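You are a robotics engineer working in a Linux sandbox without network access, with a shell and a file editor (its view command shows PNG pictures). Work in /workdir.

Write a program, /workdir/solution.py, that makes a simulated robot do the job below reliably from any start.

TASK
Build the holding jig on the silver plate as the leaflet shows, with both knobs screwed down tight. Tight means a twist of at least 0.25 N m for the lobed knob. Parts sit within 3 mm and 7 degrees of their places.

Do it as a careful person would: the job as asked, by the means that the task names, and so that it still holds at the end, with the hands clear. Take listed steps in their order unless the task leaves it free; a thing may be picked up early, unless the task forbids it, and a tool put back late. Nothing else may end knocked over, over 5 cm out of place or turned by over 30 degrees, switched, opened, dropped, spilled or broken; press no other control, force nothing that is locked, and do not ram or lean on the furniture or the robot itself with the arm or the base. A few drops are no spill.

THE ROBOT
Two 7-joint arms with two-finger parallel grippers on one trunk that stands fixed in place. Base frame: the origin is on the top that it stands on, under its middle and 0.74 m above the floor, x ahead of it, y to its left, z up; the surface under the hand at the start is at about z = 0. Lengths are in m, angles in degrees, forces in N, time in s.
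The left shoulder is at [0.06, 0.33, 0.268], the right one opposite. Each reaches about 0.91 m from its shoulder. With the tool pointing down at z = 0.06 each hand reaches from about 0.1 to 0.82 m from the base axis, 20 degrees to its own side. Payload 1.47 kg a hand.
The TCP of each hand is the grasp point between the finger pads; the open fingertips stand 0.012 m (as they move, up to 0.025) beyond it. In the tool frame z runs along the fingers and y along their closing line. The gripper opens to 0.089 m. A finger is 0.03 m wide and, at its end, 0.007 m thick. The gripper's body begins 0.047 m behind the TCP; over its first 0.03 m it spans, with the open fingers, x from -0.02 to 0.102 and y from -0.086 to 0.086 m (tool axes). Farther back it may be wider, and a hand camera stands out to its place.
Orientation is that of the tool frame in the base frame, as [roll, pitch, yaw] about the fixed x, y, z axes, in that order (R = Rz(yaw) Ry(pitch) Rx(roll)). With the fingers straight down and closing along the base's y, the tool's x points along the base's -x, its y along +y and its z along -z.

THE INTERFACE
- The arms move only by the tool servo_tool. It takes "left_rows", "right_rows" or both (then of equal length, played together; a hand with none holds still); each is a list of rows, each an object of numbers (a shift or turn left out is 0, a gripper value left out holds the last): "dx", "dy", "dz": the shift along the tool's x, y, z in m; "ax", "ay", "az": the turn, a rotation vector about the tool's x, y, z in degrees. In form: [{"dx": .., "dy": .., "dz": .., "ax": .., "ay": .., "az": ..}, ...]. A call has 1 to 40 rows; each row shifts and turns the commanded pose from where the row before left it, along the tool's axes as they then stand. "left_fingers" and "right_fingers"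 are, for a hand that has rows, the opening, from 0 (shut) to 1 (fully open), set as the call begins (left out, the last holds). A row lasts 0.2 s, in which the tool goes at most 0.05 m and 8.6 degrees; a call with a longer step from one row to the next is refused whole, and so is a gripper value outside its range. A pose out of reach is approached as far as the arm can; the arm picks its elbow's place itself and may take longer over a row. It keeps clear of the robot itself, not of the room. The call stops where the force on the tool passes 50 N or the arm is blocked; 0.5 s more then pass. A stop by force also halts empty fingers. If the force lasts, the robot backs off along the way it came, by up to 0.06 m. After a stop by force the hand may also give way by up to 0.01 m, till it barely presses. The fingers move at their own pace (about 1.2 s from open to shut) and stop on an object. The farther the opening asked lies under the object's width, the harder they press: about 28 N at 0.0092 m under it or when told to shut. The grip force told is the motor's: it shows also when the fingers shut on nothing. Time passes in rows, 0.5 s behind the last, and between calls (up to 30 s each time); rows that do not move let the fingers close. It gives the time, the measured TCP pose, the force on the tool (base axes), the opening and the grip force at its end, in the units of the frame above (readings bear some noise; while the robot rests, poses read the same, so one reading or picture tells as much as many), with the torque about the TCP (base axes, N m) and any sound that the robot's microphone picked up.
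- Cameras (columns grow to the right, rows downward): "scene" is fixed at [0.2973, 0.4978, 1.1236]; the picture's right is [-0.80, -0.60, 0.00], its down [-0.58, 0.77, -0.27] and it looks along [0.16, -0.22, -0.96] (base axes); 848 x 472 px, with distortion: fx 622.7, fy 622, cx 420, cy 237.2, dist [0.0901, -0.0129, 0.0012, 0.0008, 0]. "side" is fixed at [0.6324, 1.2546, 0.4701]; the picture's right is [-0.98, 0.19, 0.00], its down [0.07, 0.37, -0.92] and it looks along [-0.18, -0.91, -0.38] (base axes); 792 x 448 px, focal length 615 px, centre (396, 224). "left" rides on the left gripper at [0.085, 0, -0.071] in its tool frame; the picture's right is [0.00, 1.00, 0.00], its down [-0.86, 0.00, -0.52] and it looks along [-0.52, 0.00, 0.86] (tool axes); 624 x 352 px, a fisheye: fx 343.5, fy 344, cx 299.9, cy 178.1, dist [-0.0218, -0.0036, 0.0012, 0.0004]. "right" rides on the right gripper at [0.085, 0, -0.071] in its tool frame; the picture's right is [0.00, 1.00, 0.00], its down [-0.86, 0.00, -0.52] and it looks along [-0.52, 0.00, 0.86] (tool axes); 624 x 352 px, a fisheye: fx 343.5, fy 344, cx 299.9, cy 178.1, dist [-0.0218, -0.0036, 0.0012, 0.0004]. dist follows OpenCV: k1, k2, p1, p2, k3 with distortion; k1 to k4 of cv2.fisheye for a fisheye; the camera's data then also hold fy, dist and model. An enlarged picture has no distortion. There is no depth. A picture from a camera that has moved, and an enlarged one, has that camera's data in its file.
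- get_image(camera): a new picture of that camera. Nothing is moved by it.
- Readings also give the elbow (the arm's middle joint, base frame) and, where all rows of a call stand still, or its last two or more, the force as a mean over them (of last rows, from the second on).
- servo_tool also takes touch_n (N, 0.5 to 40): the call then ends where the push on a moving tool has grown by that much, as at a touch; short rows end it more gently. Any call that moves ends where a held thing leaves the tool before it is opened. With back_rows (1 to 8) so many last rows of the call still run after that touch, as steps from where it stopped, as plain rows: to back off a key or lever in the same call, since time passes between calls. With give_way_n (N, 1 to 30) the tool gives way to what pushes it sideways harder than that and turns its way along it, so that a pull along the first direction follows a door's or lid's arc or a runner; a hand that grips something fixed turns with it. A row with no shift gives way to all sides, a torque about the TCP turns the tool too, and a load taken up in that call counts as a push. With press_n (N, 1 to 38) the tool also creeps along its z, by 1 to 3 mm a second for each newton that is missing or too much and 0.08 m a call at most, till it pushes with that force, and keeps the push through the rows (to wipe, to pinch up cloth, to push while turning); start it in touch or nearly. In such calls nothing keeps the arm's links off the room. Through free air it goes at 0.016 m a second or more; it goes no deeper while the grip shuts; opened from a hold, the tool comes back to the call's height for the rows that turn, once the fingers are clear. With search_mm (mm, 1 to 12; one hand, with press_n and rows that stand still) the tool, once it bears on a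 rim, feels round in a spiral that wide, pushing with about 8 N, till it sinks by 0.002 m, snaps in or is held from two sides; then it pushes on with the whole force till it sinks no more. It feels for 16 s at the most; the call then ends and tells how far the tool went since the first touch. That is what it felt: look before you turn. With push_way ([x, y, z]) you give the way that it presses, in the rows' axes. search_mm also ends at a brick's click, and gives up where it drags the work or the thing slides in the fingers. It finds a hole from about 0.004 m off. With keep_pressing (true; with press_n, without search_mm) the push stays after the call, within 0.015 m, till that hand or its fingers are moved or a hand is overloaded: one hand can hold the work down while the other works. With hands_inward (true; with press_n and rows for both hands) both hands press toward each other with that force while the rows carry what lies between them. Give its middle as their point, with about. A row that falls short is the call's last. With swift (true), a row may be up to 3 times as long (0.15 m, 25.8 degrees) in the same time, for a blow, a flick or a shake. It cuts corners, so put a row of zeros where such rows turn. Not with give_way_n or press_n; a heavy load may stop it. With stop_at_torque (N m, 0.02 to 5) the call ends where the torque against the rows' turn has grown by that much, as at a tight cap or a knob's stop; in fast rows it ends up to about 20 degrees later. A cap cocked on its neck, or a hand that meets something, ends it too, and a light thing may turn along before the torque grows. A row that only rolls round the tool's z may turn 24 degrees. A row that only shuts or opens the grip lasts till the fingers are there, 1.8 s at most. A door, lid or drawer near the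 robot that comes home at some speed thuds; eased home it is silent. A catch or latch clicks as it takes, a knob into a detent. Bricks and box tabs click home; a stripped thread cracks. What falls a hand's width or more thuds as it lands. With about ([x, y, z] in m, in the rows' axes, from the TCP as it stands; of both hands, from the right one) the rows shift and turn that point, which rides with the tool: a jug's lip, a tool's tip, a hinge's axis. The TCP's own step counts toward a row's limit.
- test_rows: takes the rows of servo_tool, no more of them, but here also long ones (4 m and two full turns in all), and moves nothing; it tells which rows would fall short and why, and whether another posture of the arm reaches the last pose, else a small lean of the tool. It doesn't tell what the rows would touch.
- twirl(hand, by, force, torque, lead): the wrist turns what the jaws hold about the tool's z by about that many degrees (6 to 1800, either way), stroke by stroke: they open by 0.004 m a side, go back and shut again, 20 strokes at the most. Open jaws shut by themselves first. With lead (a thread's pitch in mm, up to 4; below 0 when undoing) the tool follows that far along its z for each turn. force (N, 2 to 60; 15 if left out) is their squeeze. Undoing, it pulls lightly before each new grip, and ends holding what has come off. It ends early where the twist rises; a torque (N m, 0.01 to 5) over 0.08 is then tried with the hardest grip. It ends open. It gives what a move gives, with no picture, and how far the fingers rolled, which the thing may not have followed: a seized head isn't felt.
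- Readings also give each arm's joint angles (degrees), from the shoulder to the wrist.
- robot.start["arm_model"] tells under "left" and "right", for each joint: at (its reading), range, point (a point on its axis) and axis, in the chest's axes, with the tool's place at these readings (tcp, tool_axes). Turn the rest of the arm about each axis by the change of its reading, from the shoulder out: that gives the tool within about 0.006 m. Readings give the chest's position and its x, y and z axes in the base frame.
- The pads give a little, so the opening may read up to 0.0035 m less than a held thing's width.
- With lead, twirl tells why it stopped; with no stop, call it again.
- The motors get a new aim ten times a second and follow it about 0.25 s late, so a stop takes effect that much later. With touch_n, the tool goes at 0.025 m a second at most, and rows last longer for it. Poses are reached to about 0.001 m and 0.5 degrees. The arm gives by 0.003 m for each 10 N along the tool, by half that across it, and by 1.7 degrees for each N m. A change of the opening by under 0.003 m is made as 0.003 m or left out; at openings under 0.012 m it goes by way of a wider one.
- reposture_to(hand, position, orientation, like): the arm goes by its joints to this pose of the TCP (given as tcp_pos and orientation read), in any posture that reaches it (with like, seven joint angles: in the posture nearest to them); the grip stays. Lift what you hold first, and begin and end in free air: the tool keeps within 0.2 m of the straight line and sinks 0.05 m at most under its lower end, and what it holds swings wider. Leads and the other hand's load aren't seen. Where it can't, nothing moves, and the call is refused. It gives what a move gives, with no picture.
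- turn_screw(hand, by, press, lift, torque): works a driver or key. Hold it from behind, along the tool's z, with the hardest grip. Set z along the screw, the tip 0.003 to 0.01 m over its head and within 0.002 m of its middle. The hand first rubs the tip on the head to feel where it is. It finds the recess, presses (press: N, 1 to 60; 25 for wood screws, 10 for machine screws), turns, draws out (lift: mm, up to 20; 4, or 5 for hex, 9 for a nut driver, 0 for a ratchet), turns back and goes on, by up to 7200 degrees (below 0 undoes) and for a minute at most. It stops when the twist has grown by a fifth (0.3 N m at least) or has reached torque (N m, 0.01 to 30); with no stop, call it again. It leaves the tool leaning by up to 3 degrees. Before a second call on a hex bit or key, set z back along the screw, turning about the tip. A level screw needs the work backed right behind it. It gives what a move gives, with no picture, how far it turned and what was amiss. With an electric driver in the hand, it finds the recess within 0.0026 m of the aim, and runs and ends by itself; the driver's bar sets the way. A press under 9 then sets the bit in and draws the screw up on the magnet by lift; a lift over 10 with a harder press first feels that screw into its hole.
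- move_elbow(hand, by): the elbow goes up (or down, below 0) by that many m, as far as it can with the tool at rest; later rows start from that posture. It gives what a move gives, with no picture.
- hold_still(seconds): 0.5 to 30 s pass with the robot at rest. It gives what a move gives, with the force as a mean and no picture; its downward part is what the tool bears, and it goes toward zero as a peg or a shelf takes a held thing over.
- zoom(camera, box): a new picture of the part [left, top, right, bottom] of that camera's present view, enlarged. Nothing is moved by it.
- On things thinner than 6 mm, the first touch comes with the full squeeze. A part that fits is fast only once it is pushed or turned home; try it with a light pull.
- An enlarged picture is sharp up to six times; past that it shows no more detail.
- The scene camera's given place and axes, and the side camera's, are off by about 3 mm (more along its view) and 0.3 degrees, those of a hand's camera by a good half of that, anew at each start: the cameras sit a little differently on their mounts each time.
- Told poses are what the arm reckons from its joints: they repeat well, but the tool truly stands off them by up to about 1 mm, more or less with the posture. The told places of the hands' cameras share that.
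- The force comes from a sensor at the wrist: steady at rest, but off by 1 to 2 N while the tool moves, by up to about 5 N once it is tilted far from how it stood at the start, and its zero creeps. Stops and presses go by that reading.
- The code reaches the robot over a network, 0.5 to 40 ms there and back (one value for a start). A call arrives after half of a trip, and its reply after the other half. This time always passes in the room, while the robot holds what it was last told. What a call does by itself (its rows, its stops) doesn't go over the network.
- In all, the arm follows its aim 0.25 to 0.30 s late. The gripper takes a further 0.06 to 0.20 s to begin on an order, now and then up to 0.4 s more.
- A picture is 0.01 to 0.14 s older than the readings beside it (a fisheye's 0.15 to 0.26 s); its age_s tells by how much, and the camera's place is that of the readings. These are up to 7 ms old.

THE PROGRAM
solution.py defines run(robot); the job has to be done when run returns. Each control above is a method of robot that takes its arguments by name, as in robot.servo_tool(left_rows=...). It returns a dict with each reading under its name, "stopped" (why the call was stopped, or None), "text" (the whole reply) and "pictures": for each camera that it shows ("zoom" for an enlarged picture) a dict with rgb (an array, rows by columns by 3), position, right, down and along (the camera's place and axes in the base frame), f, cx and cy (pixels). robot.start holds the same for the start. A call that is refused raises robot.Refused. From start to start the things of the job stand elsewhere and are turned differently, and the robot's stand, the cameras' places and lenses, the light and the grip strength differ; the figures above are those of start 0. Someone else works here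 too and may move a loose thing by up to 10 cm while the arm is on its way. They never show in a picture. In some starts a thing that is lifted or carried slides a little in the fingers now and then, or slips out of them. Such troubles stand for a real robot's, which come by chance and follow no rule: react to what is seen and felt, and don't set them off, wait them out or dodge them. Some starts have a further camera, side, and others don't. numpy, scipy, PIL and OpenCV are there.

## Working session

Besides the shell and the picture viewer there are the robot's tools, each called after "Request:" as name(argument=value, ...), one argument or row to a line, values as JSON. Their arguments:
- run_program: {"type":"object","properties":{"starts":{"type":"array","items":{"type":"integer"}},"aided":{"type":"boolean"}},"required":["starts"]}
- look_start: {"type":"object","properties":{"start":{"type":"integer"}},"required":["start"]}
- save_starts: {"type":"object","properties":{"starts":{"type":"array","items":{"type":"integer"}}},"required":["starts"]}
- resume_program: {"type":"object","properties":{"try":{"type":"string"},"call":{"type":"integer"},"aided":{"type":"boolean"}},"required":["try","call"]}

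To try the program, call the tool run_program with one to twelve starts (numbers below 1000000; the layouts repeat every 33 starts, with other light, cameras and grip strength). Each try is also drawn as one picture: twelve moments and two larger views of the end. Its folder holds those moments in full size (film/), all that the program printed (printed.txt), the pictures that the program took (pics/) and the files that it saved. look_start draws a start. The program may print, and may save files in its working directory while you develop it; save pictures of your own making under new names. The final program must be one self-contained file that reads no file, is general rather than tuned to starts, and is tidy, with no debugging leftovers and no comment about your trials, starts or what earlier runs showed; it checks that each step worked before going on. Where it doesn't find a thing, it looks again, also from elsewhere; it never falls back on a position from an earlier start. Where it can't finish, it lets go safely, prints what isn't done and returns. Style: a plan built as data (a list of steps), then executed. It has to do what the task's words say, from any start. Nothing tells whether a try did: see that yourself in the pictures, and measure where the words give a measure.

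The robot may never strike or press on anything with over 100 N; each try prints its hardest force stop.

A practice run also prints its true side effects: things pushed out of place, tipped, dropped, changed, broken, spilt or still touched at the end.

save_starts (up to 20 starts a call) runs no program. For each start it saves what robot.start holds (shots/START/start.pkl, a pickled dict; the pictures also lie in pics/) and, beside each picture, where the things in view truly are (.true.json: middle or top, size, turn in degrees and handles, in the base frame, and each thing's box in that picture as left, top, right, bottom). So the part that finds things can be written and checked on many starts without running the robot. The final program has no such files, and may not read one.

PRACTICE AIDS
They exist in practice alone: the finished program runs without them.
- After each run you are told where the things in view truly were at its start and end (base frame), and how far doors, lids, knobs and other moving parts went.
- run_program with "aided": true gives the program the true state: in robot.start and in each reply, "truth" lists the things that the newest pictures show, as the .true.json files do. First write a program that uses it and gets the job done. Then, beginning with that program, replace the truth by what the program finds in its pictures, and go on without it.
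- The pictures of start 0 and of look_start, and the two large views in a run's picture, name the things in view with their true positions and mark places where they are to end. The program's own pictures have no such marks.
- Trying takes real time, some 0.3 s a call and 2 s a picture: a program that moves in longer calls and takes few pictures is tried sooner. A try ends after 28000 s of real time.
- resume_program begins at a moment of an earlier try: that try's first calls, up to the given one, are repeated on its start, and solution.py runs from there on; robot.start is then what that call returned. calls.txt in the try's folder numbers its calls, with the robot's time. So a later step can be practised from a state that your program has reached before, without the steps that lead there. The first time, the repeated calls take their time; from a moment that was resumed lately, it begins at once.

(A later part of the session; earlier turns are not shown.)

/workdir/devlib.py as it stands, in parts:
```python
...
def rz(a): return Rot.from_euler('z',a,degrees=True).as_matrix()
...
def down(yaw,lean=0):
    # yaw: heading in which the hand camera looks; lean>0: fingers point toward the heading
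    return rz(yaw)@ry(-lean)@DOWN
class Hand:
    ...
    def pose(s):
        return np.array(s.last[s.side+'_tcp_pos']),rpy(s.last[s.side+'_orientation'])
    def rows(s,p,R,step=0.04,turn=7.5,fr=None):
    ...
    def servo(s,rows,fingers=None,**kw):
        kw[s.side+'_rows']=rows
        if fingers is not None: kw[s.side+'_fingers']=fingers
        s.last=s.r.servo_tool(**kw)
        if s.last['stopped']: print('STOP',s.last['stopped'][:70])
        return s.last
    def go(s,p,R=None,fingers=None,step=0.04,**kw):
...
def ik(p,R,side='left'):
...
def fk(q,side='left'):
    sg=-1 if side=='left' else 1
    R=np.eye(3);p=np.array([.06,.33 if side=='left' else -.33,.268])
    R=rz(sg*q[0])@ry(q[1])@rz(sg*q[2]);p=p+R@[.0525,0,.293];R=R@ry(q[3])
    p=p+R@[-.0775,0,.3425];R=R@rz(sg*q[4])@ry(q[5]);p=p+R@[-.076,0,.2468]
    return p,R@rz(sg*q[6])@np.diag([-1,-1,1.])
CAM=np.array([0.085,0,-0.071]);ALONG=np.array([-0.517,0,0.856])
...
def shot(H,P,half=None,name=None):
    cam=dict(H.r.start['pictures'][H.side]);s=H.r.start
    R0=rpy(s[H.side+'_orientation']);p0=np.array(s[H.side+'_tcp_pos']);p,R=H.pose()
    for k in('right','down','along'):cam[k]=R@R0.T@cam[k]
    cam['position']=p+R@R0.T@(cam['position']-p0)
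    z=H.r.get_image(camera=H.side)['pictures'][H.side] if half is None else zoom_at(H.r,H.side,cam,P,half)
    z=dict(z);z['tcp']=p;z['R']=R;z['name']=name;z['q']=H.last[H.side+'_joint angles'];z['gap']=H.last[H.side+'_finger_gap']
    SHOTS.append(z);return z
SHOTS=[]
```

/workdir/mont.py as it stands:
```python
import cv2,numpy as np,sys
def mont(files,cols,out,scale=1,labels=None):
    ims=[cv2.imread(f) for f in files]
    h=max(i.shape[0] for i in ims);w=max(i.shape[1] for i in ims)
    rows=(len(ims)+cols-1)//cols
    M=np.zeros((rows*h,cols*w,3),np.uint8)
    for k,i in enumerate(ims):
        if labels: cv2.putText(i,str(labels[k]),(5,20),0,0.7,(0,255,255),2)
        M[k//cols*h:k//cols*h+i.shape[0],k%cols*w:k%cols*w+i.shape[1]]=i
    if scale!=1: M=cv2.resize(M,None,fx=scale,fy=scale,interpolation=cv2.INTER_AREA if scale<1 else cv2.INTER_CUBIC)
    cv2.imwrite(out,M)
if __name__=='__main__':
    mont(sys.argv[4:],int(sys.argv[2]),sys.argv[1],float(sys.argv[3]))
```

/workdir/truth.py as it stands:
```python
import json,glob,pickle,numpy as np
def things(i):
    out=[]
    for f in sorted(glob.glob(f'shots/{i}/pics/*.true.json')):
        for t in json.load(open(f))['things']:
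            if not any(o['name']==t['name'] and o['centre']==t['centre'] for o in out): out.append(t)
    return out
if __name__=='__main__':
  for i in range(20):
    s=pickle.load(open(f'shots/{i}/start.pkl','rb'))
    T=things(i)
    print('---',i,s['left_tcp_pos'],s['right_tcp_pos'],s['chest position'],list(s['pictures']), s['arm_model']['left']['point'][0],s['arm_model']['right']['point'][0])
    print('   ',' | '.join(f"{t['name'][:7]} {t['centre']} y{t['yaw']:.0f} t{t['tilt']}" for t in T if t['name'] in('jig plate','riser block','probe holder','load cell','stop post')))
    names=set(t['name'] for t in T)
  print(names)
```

```bash
cd /workdir; ls runs/002_start0/pics runs/003_start0/pics | tr '\n' ' '; echo; python3 -c "
import pickle
for r in ['004_start1','005_start12','006_start17']:
    S=pickle.load(open(f'runs/{r}/shots.pkl','rb'))
    print(r,[(i,s['name'],s['rgb'].shape[:2],round(s['f'])) for i,s in enumerate(S)])
print(S[0].keys())
"; cat shots/12/pics/*scene*.true.json | head -c 1500
```

```text
runs/002_start0/pics: 000_left.json 000_left.png 000_right.json 000_right.png 000_scene.json 000_scene.png 000_side.json 000_side.png 001_zoom.json 001_zoom.png 002_zoom.json 002_zoom.png 003_zoom.json 003_zoom.png 004_zoom.json 004_zoom.png 005_zoom.json 005_zoom.png 006_zoom.json 006_zoom.png 007_zoom.json 007_zoom.png 008_zoom.json 008_zoom.png 009_zoom.json 009_zoom.png 010_zoom.json 010_zoom.png 011_zoom.json 011_zoom.png  runs/003_start0/pics: 000_left.json 000_left.png 000_right.json 000_right.png 000_scene.json 000_scene.png 000_side.json 000_side.png 006_zoom.json 006_zoom.png 009_zoom.json 009_zoom.png 011_zoom.json 011_zoom.png 013_zoom.json 013_zoom.png 017_zoom.json 017_zoom.png 018_left.json 018_left.png 019_scene.json 019_scene.png 021_left.json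 021_left.png 022_zoom.json 022_zoom.png 
004_start1 [(0, 'plate', (624, 624), 480), (1, 'plate', (624, 624), 480), (2, 'plate', (624, 624), 480), (3, 'plate', (624, 624), 480), (4, 'plate', (624, 624), 480), (5, 'plate', (624, 624), 480), (6, 'plate', (624, 624), 480), (7, 'tray', (624, 624), 480), (8, 'tray', (624, 624), 480), (9, 'tray', (624, 624), 480)]
005_start12 [(0, 'tower_pre', (624, 624), 1016), (1, 'tower_hand', (352, 624), 344), (2, 'tower_side0', (448, 792), 1987), (3, 'tower_side2', (448, 792), 1987), (4, 'post_pre', (624, 624), 1016), (5, 'post_hand', (352, 624), 344), (6, 'post_side0', (448, 792), 1987), (7, 'post_side2', (448, 792), 1987), (8, 'probe_pre', (624, 624), 1016), (9, 'probe_hand', (352, 624), 344), (10, 'probe_side0', (448, 792), 1987), (11, 'probe_side2', (448, 792), 1987), (12, 'holder_pre', (624, 624), 1015), (13, 'holder_hand', (352, 624), 344), (14, 'holder_side0', (448, 792), 2985), (15, 'holder_side1', (448, 792), 2985), (16, 'holder_side2', (448, 792), 2985), (17, 'holder_side3', (448, 792), 2985), (18, 'arm_pre', (624, 624), 1016), (19, 'arm_hand', (352, 624), 344), (20, 'arm_side0', (448, 792), 1987), (21, 'arm_side2', (448, 792), 1987), (22, 'washer_pre', (624, 624), 1016), (23, 'washer_hand', (352, 624), 344), (24, 'washer_side0', (448, 792), 2985), (25, 'washer_side2', (448, 792), 2985), (26, 'knob_pre', (624, 624), 1015), (27, 'knob_hand', (352, 624), 344), (28, 'knob_side0', (448, 792), 2985), (29, 'knob_side2', (448, 792), 2985), (30, 'pad_pre', (624, 624), 1015), (31, 'pad_hand', (352, 624), 344), (32, 'pad_side0', (448, 792), 2985), (33, 'pad_side2', (448, 792), 2985), (34, 'riser_pre', (624, 624), 1016), (35, 'riser_hand', (352, 624), 344), (36, 'riser_side0', (448, 792), 2985), (37, 'riser_side2', (448, 792), 2985), (38,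 'cell_pre', (624, 624), 1016), (39, 'cell_hand', (352, 624), 344), (40, 'cell_side0', (448, 792), 2985), (41, 'cell_side1', (448, 792), 2985), (42, 'cell_side2', (448, 792), 2985), (43, 'cell_side3', (448, 792), 2985)]
006_start17 [(0, 'holder_hand', (352, 624), 344), (1, 'holder_side0', (448, 792), 3417), (2, 'holder_side1', (448, 792), 3417), (3, 'holder_side2', (448, 792), 3417), (4, 'cell_hand', (352, 624), 344), (5, 'cell_side0', (448, 792), 3417), (6, 'cell_side1', (448, 792), 3417), (7, 'cell_side2', (448, 792), 3417), (8, 'arm_hand', (352, 624), 344), (9, 'arm_side0', (448, 792), 3417), (10, 'arm_side1', (448, 792), 3417), (11, 'arm_side2', (448, 792), 3417), (12, 'plate', (624, 624), 1304), (13, 'plate', (624, 624), 1305), (14, 'plate', (624, 624), 1305), (15, 'plate', (624, 624), 1305), (16, 'plate', (624, 624), 1305), (17, 'plate', (624, 624), 1305), (18, 'plate', (624, 624), 1305), (19, 'plate', (624, 624), 1305)]
dict_keys(['position', 'right', 'down', 'along', 'f', 'cx', 'cy', 'fy', 'dist', 'model', 'age_s', 'rgb', 'tcp', 'R', 'name', 'q', 'gap'])
{"time_s": 0.0, "things": [{"name": "jig plate", "centre": [0.454, 0.338, 0.06], "size": [0.27, 0.17, 0.12], "yaw": -135.0, "tilt": 0, "foot_top_z": [0.0, 0.12], "box": [323, 185, 495, 283]}, {"name": "riser block", "centre": [0.692, 0.384, 0.021], "size": [0.036, 0.036, 0.041], "yaw": -9.0, "tilt": 0, "foot_top_z": [0.0, 0.041], "box": [262, 197, 294, 228]}, {"name": "load cell", "centre": [0.666, 0.567, 0.029], "size": [0.032, 0.032, 0.031], "yaw": -137.0, "tilt": 0, "foot_top_z": [0.013, 0.044], "box": [229, 302, 249, 321]}, {"name": "rest pad", "centre": [0.552, 0.548, 0.029], "size": [0.04, 0.04, 0.013], "yaw": -137.0, "tilt": 0, "foot_top_z": [0.022, 0.035], "box": [290, 320, 314, 344]}, {"name": "probe holder",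 "centre": [0.834, 0.421, 0.017], "size": [0.036, 0.038, 0.053], "yaw": 33.0, "tilt": 110, "foot_top_z": [-0.01, 0.044], "box": [185, 182, 213, 209]}, {"name": "touch probe", "centre": [0.619, 0.524, 0.041], "size": [0.018, 0.018, 0.074], "yaw": -137.0, "tilt": 0, "foot_top_z": [0.004, 0.079], "box": [265, 295, 282, 307]}, {"name": "stop post", "centre": [0.576, 0.483, 0.047], "size": [0.015, 0.015, 0.074], "yaw": -137.0, "tilt": 0, "foot_top_z": [0.011, 0.084], "box": [298, 285, 311, 296]}, {"name": "clamp tower", "centre": [0.768, 0.571, 0.057], "size": [0.036, 0.03, 0.092], "yaw": -137.0, "tilt": 0, "foot_top_z": [0.011, 0.103], "box": [158, 273, 200, 299]}, {"name": "clamp arm", "centre": [0.728, 0.625, 0.032], "size": [0.069, 0.018, 0.018], "yaw": -137.0, "t
```

```bash
cd /workdir; python3 mont.py v/a.png 2 1 runs/003_start0/pics/{006,009,011,013}_zoom.png; python3 -c "
import pickle,cv2,numpy as np
S=pickle.load(open('runs/005_start12/shots.pkl','rb'))
ims=[cv2.resize((255*(s['rgb'][...,::-1]/255.)**0.7).astype(np.uint8),(416,416),interpolation=cv2.INTER_AREA) for s in S if s['name'].endswith('_pre')]
ims+= [ims[0]*0]*2
cv2.imwrite('v/b.png',np.vstack([np.hstack(ims[i:i+4]) for i in (0,4,8)]))
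"
```

```text
(no output)
```

View /workdir/v/a.png

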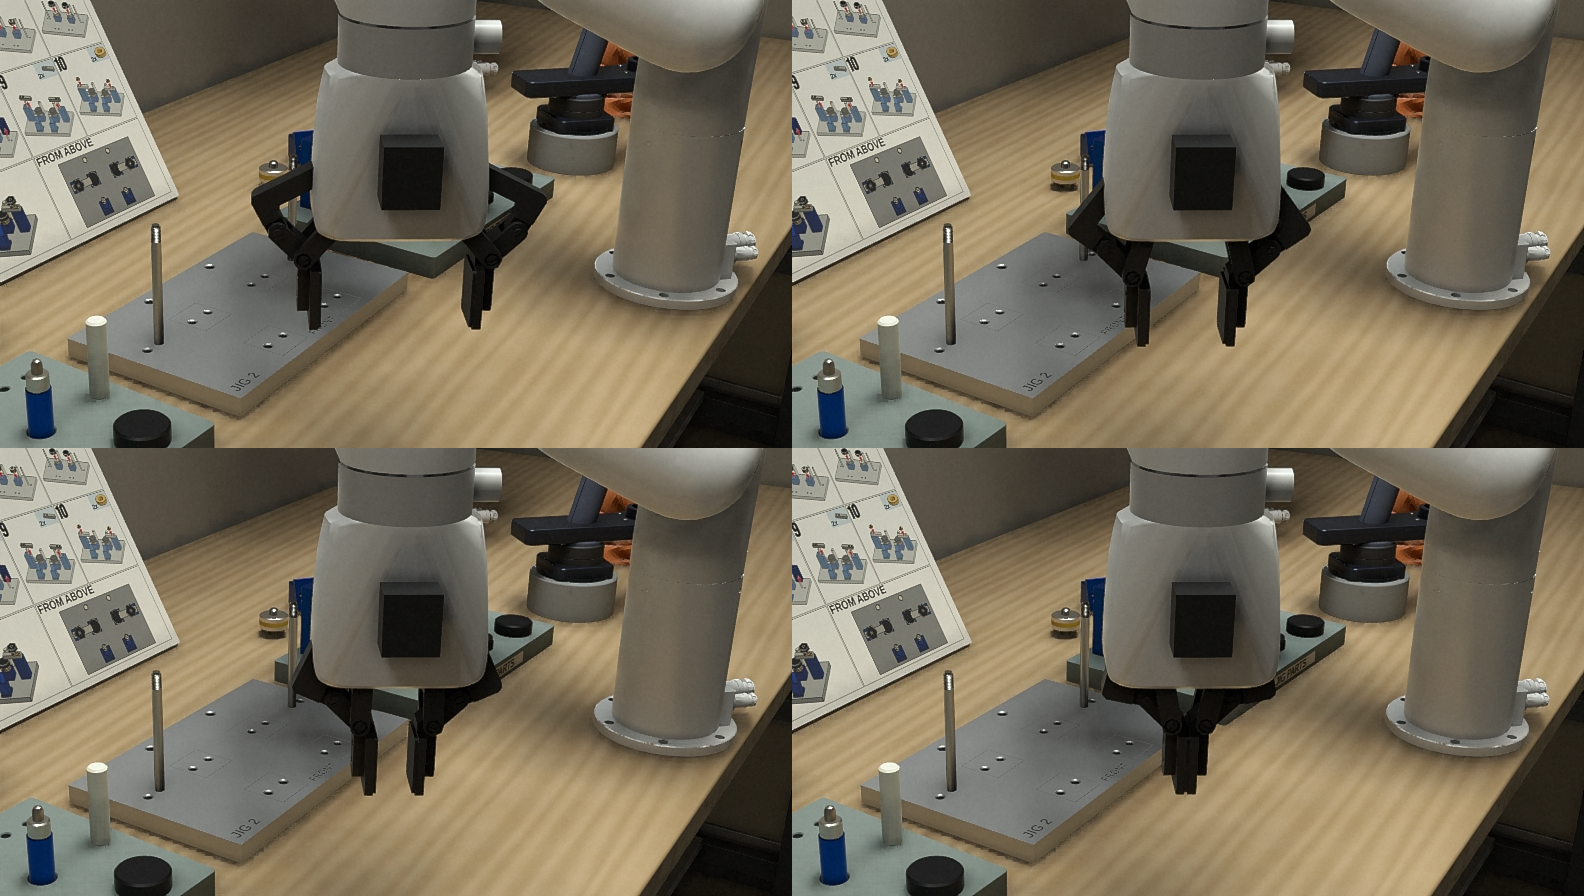

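View /workdir/v/b.png

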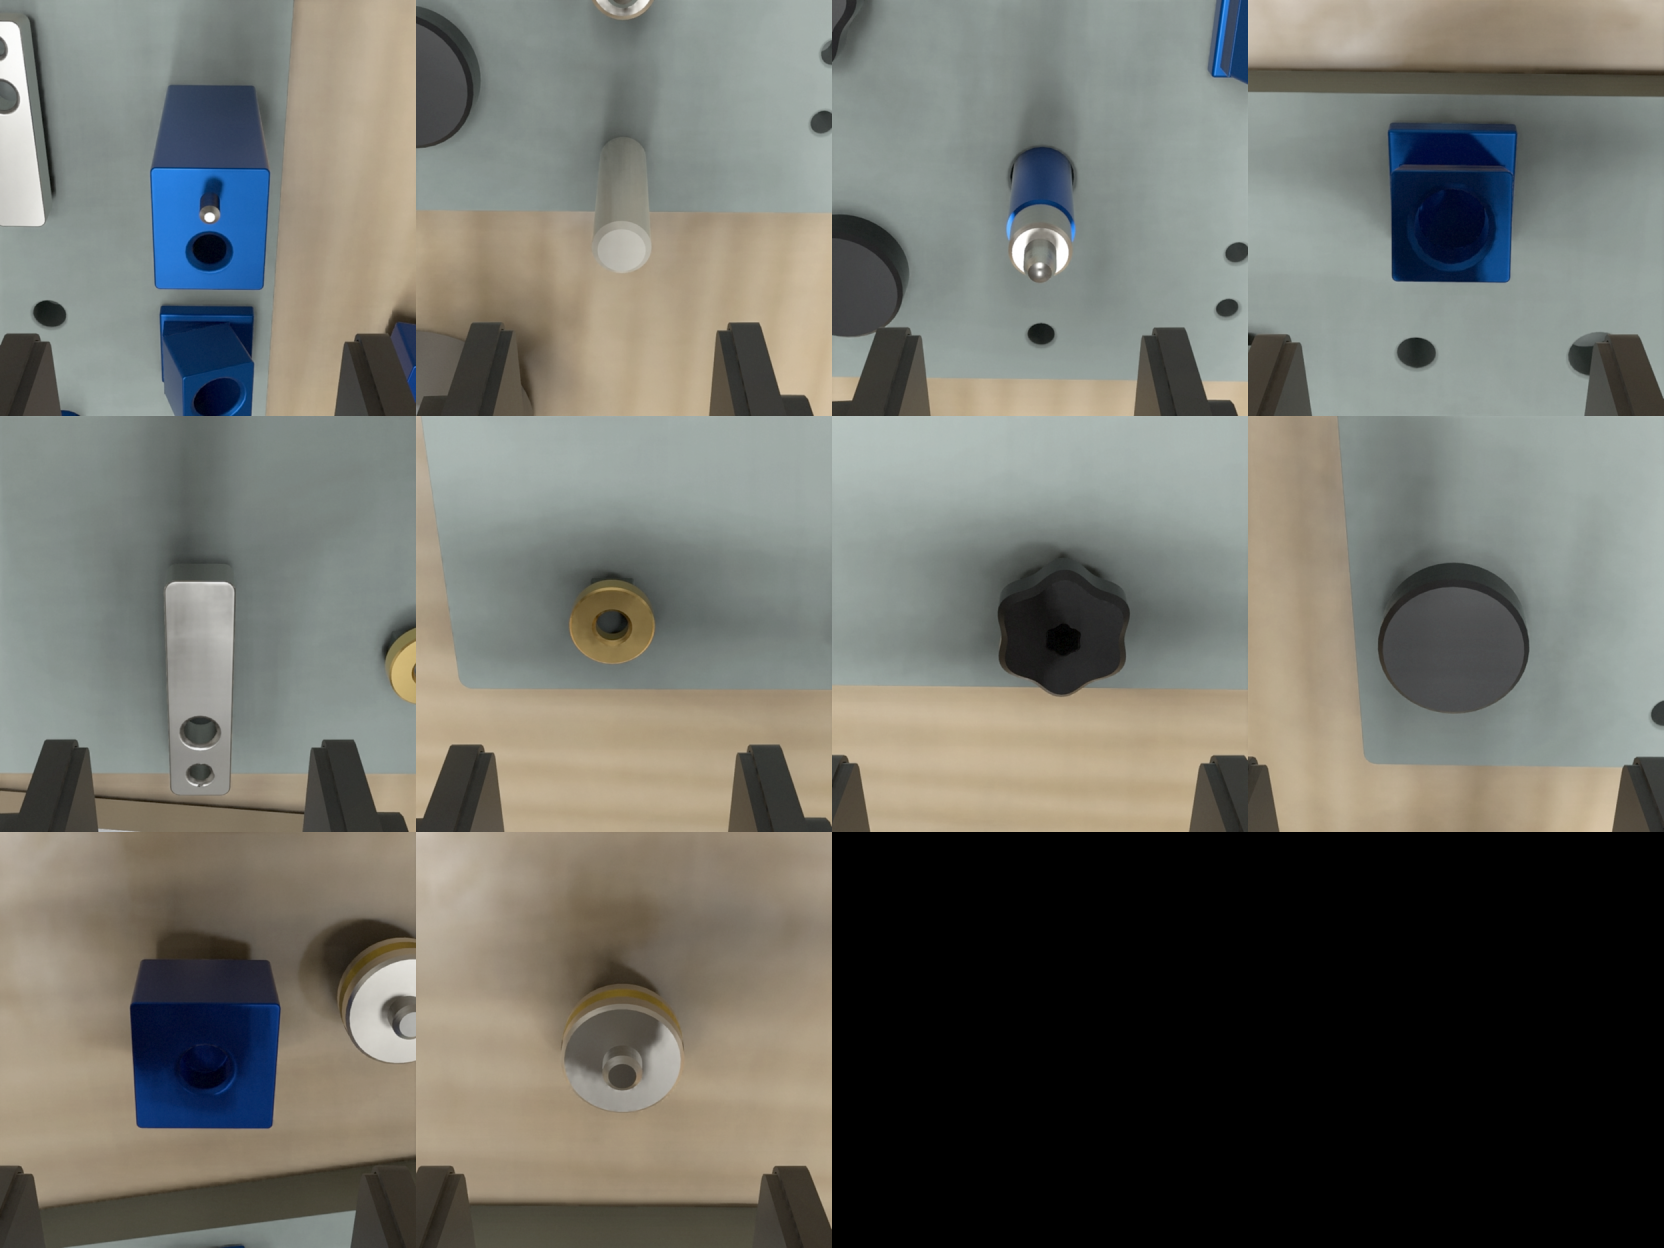

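```bash
cd /workdir; python3 mont.py v/a.png 3 0.7 runs/002_start0/pics/0{01,02,03,04,05,06,07,08,09,10,11}_zoom.png; for k in 0 1 2 3 4 5 6 7 8 9 10 11 12 13 14 15 16 17 18 19; do python3 - <<E
from truth import *
T=things($k)
print($k,' | '.join(f"{t['name'][:5]}{t['name'][-1]} {int(t['centre'][0]*1e3)},{int(t['centre'][1]*1e3)},{int(t['centre'][2]*1e3)} y{t['yaw']:.0f} t{t['tilt']}" for t in T if t['name'] in('jig plate','riser block','probe holder','load cell')))
E
done
```

```text
0 jig pe 454,338,60 y-135 t0 | riserk 687,341,21 y110 t0 | load l 725,416,16 y-133 t0 | prober 831,449,17 y58 t110 | riserk 263,-71,21 y138 t0 | load l 362,18,16 y-37 t0 | prober 305,-63,17 y6 t110
1 jig pe 454,338,60 y-135 t0 | riserk 800,450,21 y41 t0 | load l 677,554,29 y-135 t0 | prober 695,401,17 y136 t110 | riserk 349,46,21 y-38 t0 | load l 250,127,29 y-135 t0 | prober 262,-25,24 y-179 t53
2 jig pe 454,338,60 y-135 t0 | riserk 677,339,21 y67 t0 | load l 742,443,16 y-46 t0 | prober 861,481,17 y90 t110 | riserk 296,-41,21 y122 t0 | load l 250,127,29 y-135 t0 | prober 344,57,23 y-136 t68
3 jig pe 427,375,60 y136 t0 | riserk 676,358,21 y-36 t0 | load l 676,562,29 y-130 t0 | prober 730,446,17 y-123 t110 | riserk 230,-87,21 y-44 t0 | load l 373,22,16 y-97 t0 | prober 312,-8,17 y164 t110
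4 jig pe 419,303,60 y-135 t0 | riserk 700,354,21 y155 t0 | load l 643,506,29 y-136 t0 | prober 680,451,37 y-136 t0 | riserk 255,-59,21 y55 t0 | load l 214,91,29 y-135 t0 | prober 280,-20,24 y-79 t50
5 jig pe 433,364,60 y-55 t0 | riserk 718,375,21 y-27 t0 | load l 680,577,29 y-128 t0 | prober 755,405,17 y-27 t110 | riserk 269,-31,21 y28 t0 | load l 327,3,16 y145 t0 | prober 403,79,17 y161 t110
6 jig pe 454,338,60 y-135 t0 | riserk 764,424,21 y-77 t0 | load l 681,581,29 y-131 t0 | prober 722,529,37 y-131 t0 | riserk 230,-86,21 y-37 t0 | load l 249,123,29 y-134 t0 | prober 398,-16,17 y30 t110
7 jig pe 489,373,60 y-135 t0 | riserk 795,463,21 y12 t0 | load l 711,602,29 y-136 t0 | prober 712,448,24 y-133 t57 | riserk 341,18,21 y106 t0 | load l 274,-45,16 y156 t0 | prober 452,95,17 y110 t110
8 jig pe 419,303,60 y-135 t0 | riserk 689,383,21 y32 t0 | load l 629,530,29 y-133 t0 | prober 669,478,37 y-133 t0 | riserk 324,-8,21 y30 t0 | load l 268,-36,16 y-64 t0 | prober 252,37,37 y-135 t0
9 jig pe 454,338,60 y-135 t0 | riserk 731,417,21 y-79 t0 | load l 681,373,16 y143 t0 | prober 824,412,17 y47 t110 | riserk 301,-47,21 y59 t0 | load l 364,9,16 y-134 t0 | prober 261,55,37 y-148 t0
10 jig pe 454,338,60 y-135 t0 | riserk 714,385,21 y59 t0 | load l 762,414,16 y33 t0 | prober 706,485,37 y-136 t0 | riserk 307,-37,21 y143 t0 | load l 364,32,16 y105 t0 | prober 270,70,37 y-130 t0
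11 jig pe 454,338,60 y-135 t0 | riserk 713,405,21 y-125 t0 | load l 662,566,29 y-128 t0 | prober 806,431,17 y34 t110 | riserk 257,-52,21 y103 t0 | load l 250,127,29 y-135 t0 | prober 345,60,24 y-147 t60
12 jig pe 454,338,60 y-135 t0 | riserk 692,384,21 y-9 t0 | load l 666,567,29 y-137 t0 | prober 834,421,17 y33 t110 | riserk 340,18,21 y-49 t0 | load l 305,-23,16 y-160 t0 | prober 277,93,37 y-129 t0
13 jig pe 501,330,60 y140 t0 | riserk 678,452,32 y-127 t0 | load l 794,439,16 y-19 t0 | prober 732,521,37 y-127 t0 | riserk 235,-69,21 y-136 t0 | load l 234,142,29 y-138 t0 | prober 379,-17,17 y4 t110
14 jig pe 454,338,60 y-135 t0 | riserk 712,373,21 y-127 t0 | load l 685,543,29 y-139 t0 | prober 719,486,37 y-139 t0 | riserk 197,-5,32 y-136 t0 | load l 337,33,16 y37 t0 | prober 319,-62,17 y103 t110
15 jig pe 454,338,60 y-135 t0 | riserk 759,409,21 y-136 t0 | load l 665,350,16 y-26 t0 | prober 704,497,37 y-139 t0 | riserk 320,-24,21 y149 t0 | load l 356,52,16 y40 t0 | prober 271,-24,17 y165 t110
16 jig pe 454,338,60 y-135 t0 | riserk 802,460,21 y32 t0 | load l 680,571,29 y-138 t0 | prober 634,348,17 y-59 t110 | riserk 274,-59,21 y-109 t0 | load l 358,10,16 y-120 t0 | prober 258,84,37 y-142 t0
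17 jig pe 454,338,60 y-135 t0 | riserk 644,437,32 y-135 t0 | load l 717,406,16 y-4 t0 | prober 837,428,17 y29 t110 | riserk 269,-70,21 y-114 t0 | load l 289,-9,16 y-27 t0 | prober 267,78,37 y-133 t0
18 jig pe 454,338,60 y-135 t0 | riserk 668,455,32 y-132 t0 | load l 764,431,16 y64 t0 | prober 761,478,17 y-88 t110 | riserk 364,47,21 y-125 t0 | load l 253,-74,16 y116 t0 | prober 297,-43,17 y-58 t110
19 jig pe 454,338,60 y-135 t0 | riserk 766,412,21 y122 t0 | load l 699,379,16 y178 t0 | prober 804,533,17 y-169 t110 | riserk 195,8,32 y-138 t0 | load l 251,-63,16 y72 t0 | prober 384,-3,17 y77 t110
```

View /workdir/v/a.png

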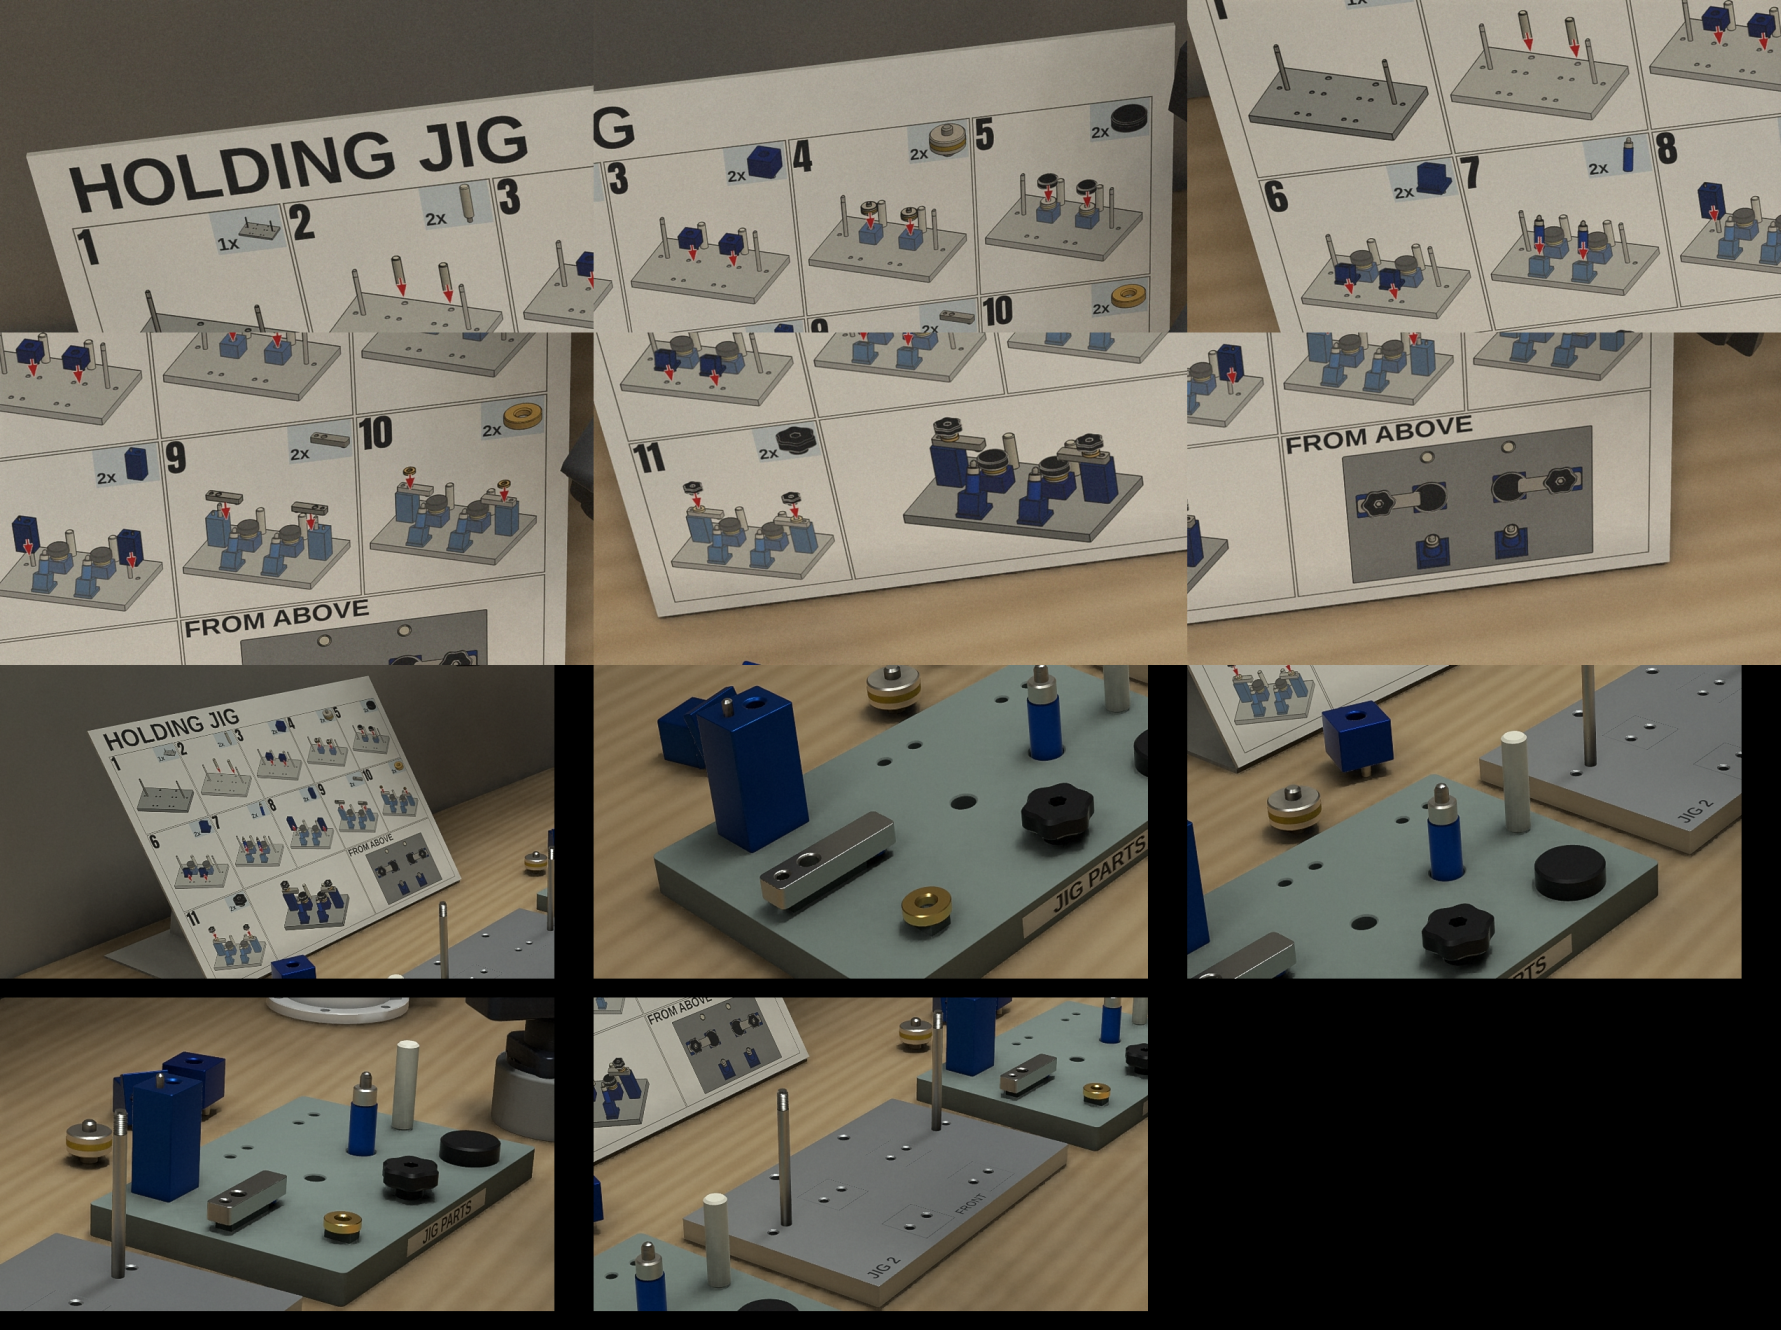

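```bash
cd /workdir; python3 mont.py v/a.png 4 0.55 $(for k in $(seq 0 19); do ls shots/$k/pics/*scene.png; done); python3 -c "
import pickle
for k in range(20):
    s=pickle.load(open(f'shots/{k}/start.pkl','rb'));p=s['pictures']['scene'];print(k,p['position'],round(p['f']),p['rgb'].shape[:2],s['left_tcp_pos'],s['right_tcp_pos'],s['arm_model']['left']['point'][0],s['chest position'])"
```

```text
0 [0.2973 0.4978 1.1236] 623 (472, 848) [0.4085, 0.4895, 0.323] [0.4622, 0.0272, 0.3088] [0.06, 0.33, 0.0] [-0.0, -0.0002, 0.268]
1 [0.1643 0.4062 1.0796] 623 (472, 848) [0.3495, 0.5368, 0.3388] [0.4614, 0.0323, 0.3195] [0.06, 0.33, 0.0] [-0.0, -0.0001, 0.268]
2 [0.4329 0.5366 1.1427] 602 (472, 848) [0.3889, 0.4619, 0.3154] [0.4604, 0.0514, 0.2563] [0.06, 0.33, 0.0] [-0.0001, -0.0001, 0.268]
3 [0.4296 0.6382 1.1047] 572 (472, 848) [0.3852, 0.5123, 0.3342] [0.3897, 0.0362, 0.3178] [0.06, 0.33, 0.0] [-0.0001, 0.0001, 0.268]
4 [0.301  0.4906 1.1022] 623 (472, 848) [0.4015, 0.5142, 0.2902] [0.389, 0.0507, 0.2993] [0.06, 0.33, 0.0] [0.0001, -0.0002, 0.268]
5 [0.381  0.5823 1.1139] 533 (472, 848) [0.373, 0.5211, 0.299] [0.3844, 0.0747, 0.3443] [0.06, 0.33, 0.0] [0.0, 0.0, 0.2678]
6 [0.259  0.4731 1.1288] 623 (472, 848) [0.4004, 0.5004, 0.2799] [0.3886, 0.0419, 0.292] [0.06, 0.33, 0.0] [-0.0001, 0.0, 0.2679]
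7 [0.4207 0.6471 1.1283] 498 (472, 848) [0.3764, 0.5445, 0.3242] [0.4625, 0.0189, 0.2766] [0.06, 0.33, 0.0] [0.0002, -0.0001, 0.268]
8 [0.3561 0.1002 1.0857] 552 (472, 848) [0.4268, 0.5003, 0.327] [0.4622, 0.0271, 0.333] [0.06, 0.33, 0.0] [0.0001, -0.0002, 0.268]
9 [0.3603 0.5464 1.1012] 623 (472, 848) [0.3683, 0.4302, 0.3302] [0.4624, 0.0246, 0.2957] [0.06, 0.33, 0.0] [0.0001, 0.0001, 0.2681]
10 [0.6446 0.1852 1.0994] 623 (472, 848) [0.433, 0.4475, 0.2921] [0.5203, 0.0266, 0.2861] [0.06, 0.33, 0.0] [0.0, -0.0002, 0.2681]
11 [0.3331 0.648  1.0675] 623 (472, 848) [0.3858, 0.5039, 0.2984] [0.496, 0.0293, 0.301] [0.06, 0.33, 0.0] [-0.0001, -0.0, 0.2678]
12 [0.3722 0.4527 1.1203] 622 (472, 848) [0.4454, 0.4601, 0.2621] [0.3892, 0.0413, 0.327] [0.06, 0.33, 0.0] [0.0, 0.0, 0.268]
13 [0.4586 0.3002 1.1423] 405 (472, 848) [0.4443, 0.4729, 0.2731] [0.4623, 0.0191, 0.3363] [0.06, 0.33, 0.0] [-0.0, 0.0001, 0.268]
14 [0.4    0.6216 1.1077] 605 (472, 848) [0.4114, 0.4953, 0.3105] [0.4625, 0.0164, 0.2797] [0.06, 0.33, 0.0] [0.0, 0.0, 0.2679]
15 [0.4002 0.6455 1.0819] 571 (472, 848) [0.3835, 0.5132, 0.3072] [0.4586, 0.0641, 0.2648] [0.06, 0.33, 0.0] [0.0002, -0.0001, 0.2681]
16 [0.2049 0.2249 1.0988] 466 (472, 848) [0.3827, 0.4748, 0.3255] [0.3842, 0.0731, 0.3051] [0.06, 0.33, 0.0] [0.0001, 0.0001, 0.268]
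17 [0.4325 0.6517 1.0824] 623 (472, 848) [0.3485, 0.5373, 0.3341] [0.3888, 0.0491, 0.3112] [0.06, 0.33, 0.0] [-0.0, -0.0, 0.268]
18 [0.1999 0.4058 1.1195] 623 (472, 848) [0.3436, 0.5172, 0.3463] [0.4559, 0.0814, 0.2464] [0.06, 0.33, 0.0] [0.0001, -0.0, 0.2682]
19 [0.4391 0.4466 1.1363] 595 (472, 848) [0.4463, 0.474, 0.2899] [0.3871, 0.0598, 0.3227] [0.06, 0.33, 0.0] [-0.0001, -0.0001, 0.2679]
```

View /workdir/v/a.png

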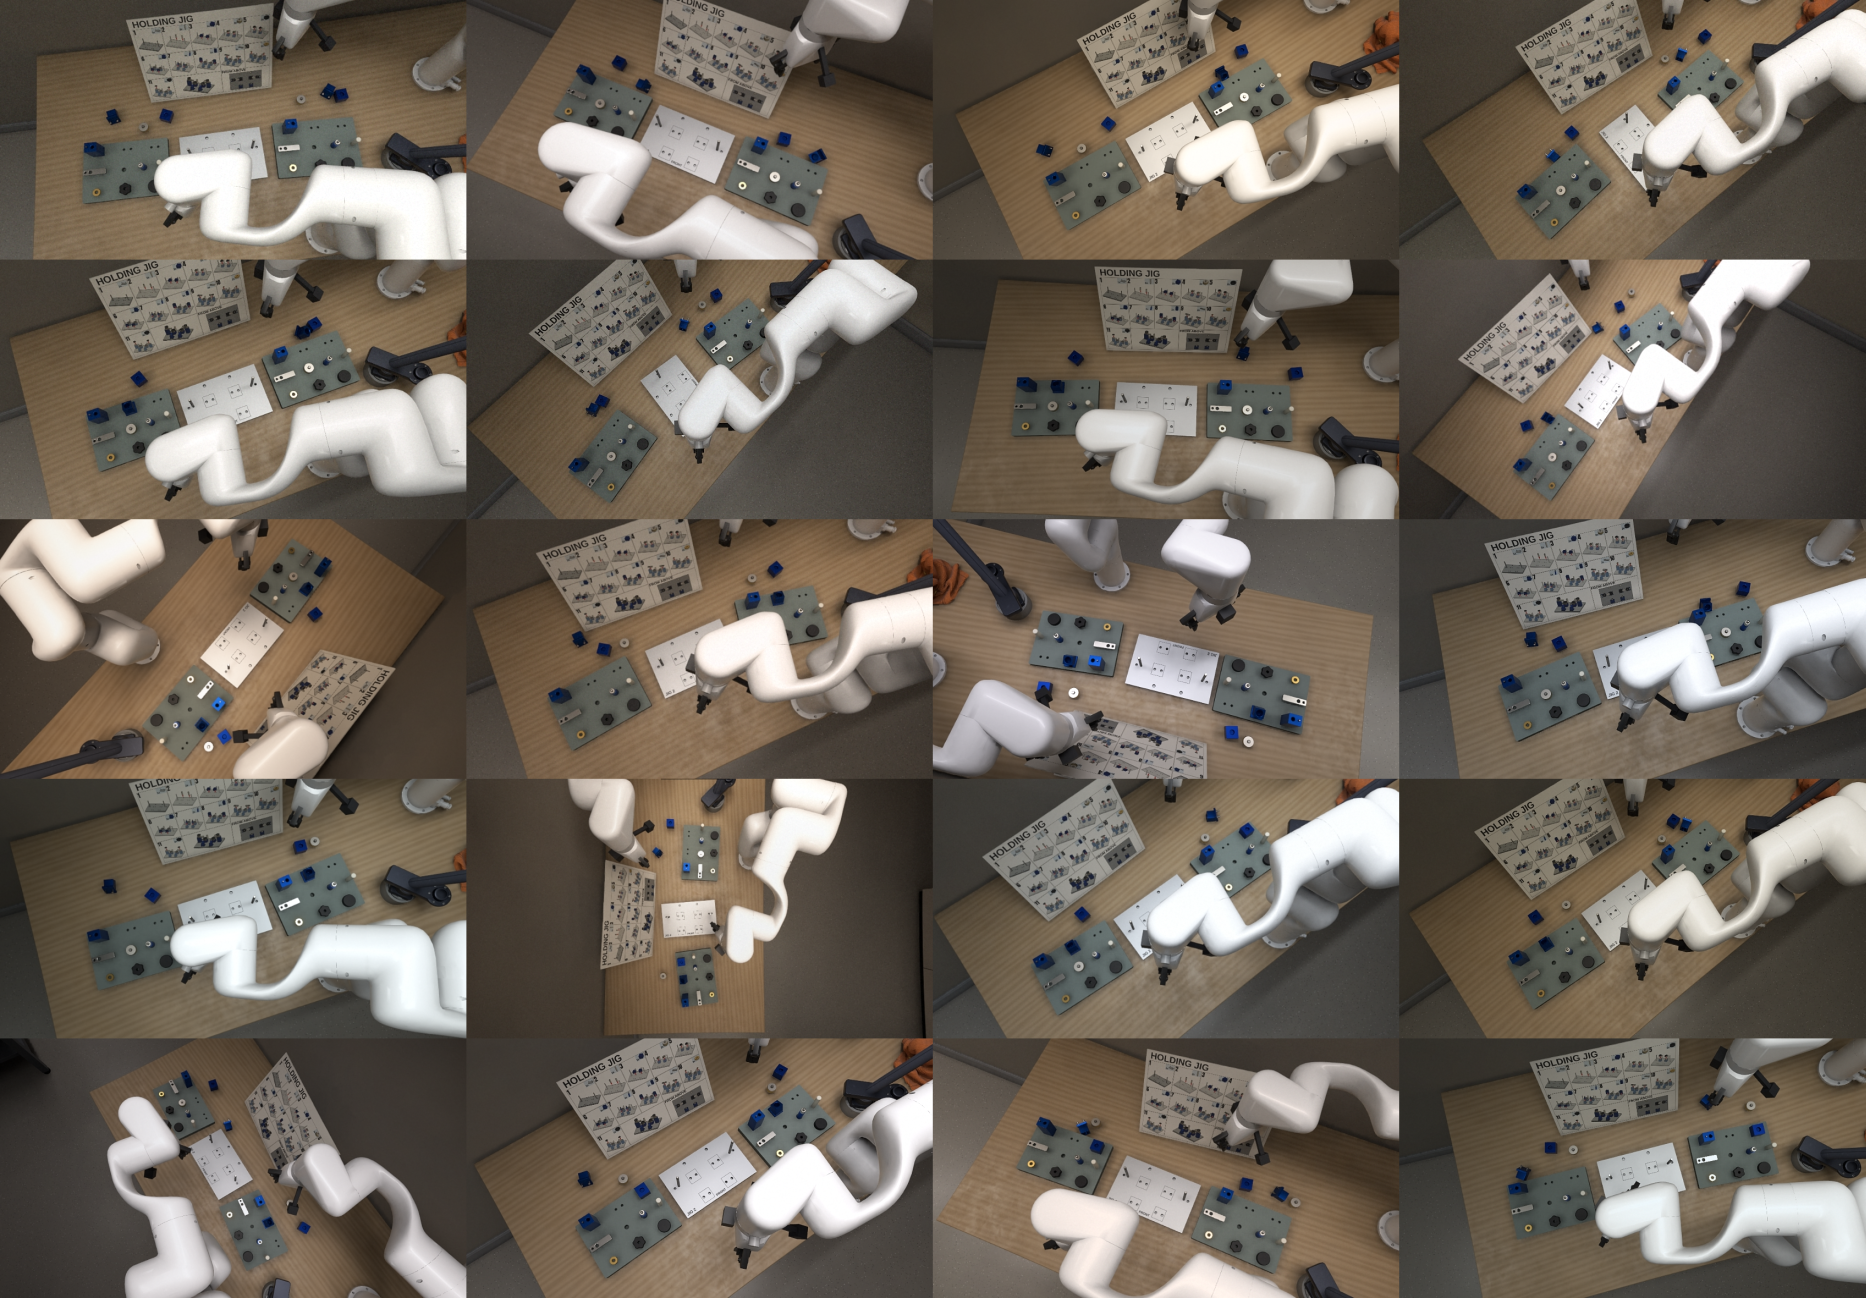

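```bash
cd /workdir; cat > exp.py <<'E'
def polar(az,r,z): return np.array([.06+r*np.cos(np.radians(az)),.33+r*np.sin(np.radians(az)),z])
def jmove(H,p,R):
    q0,_=ik(*H.pose());q0[6]=H.last['left_joint angles'][6] if abs(q0[6])>170 else q0[6]
    q1,_=ik(np.array(p),R);rows=[];fr=H.pose()
    n=int(np.abs(q1-q0).max()/5)+2
    for t in np.linspace(0,1,n+1)[1:]:
        P=fk(q0+(q1-q0)*t);rows+=H.rows(P[0],P[1],0.045,8.3,fr);fr=P
    rows+=[{}]
    for i in range(0,len(rows),40): H.servo(rows[i:i+40])
    print(q1.round(0),np.round(H.last['left_joint angles']),round(H.last['t'],1))
def run(robot):
    L=Hand(robot,'left');Rr=Hand(robot,'right')
    Rr.go([0.25,-0.3,0.35])
    jmove(L,polar(95,.38,.35),down(95+180))
    z=dict(robot.get_image(camera='scene')['pictures']['scene']);z['name']='scene';SHOTS.append(z)
    for az in (40,0,-45):
        jmove(L,polar(az,.42,.36),down(az,0)@rz(0) if 0 else down(az+180,-25));shot(L,None,None,'over')
    pickle.dump(SHOTS,open('shots.pkl','wb'))
E
python3 -c "
from devlib import *
def polar(az,r,z): return np.array([.06+r*np.cos(np.radians(az)),.33+r*np.sin(np.radians(az)),z])
print(ik(polar(95,.38,.35),down(275)),ik(polar(0,.42,.36),down(180,-25)),ik(polar(0,.42,.36),down(180,0)),ik(polar(0,.42,.36),down(0,0)),ik(np.array([0.4085, 0.4895, 0.323]),down(0)))
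print(down(180,-25)@ALONG, down(180,-25)@CAM)
"; cat devlib.py exp.py > solution.py
```

```text
(array([-9.50000000e+01, -1.89407808e+01,  0.00000000e+00,  1.16032357e+02,
       -0.00000000e+00,  8.29084241e+01, -1.90833281e-14]), np.float64(0.44780066994143725)) (array([-0.00000000e+00, -3.06714731e+01,  0.00000000e+00,  1.32643912e+02,
        3.71172492e-15,  5.30275608e+01, -8.59164392e-15]), np.float64(0.37593130250630785)) (array([-0.00000000e+00, -1.10703192e+01,  0.00000000e+00,  1.07087258e+02,
       -0.00000000e+00,  8.39830616e+01, -7.01670930e-15]), np.float64(0.4828265112853684)) (array([  -0.        ,  -11.07031915,    0.        ,  107.08725759,
         -0.        ,   83.98306157, -180.        ]), np.float64(0.4828265112853684)) (array([-24.59242116, -18.6230617 ,   0.        , 120.16949893,
        -0.        ,  78.45356277, 155.40757884]), np.float64(0.43069173755058965))
[-1.06799894e-01  1.30792148e-17 -9.94293107e-01] [ 4.70302653e-02 -5.75954639e-18  1.00270405e-01]
```

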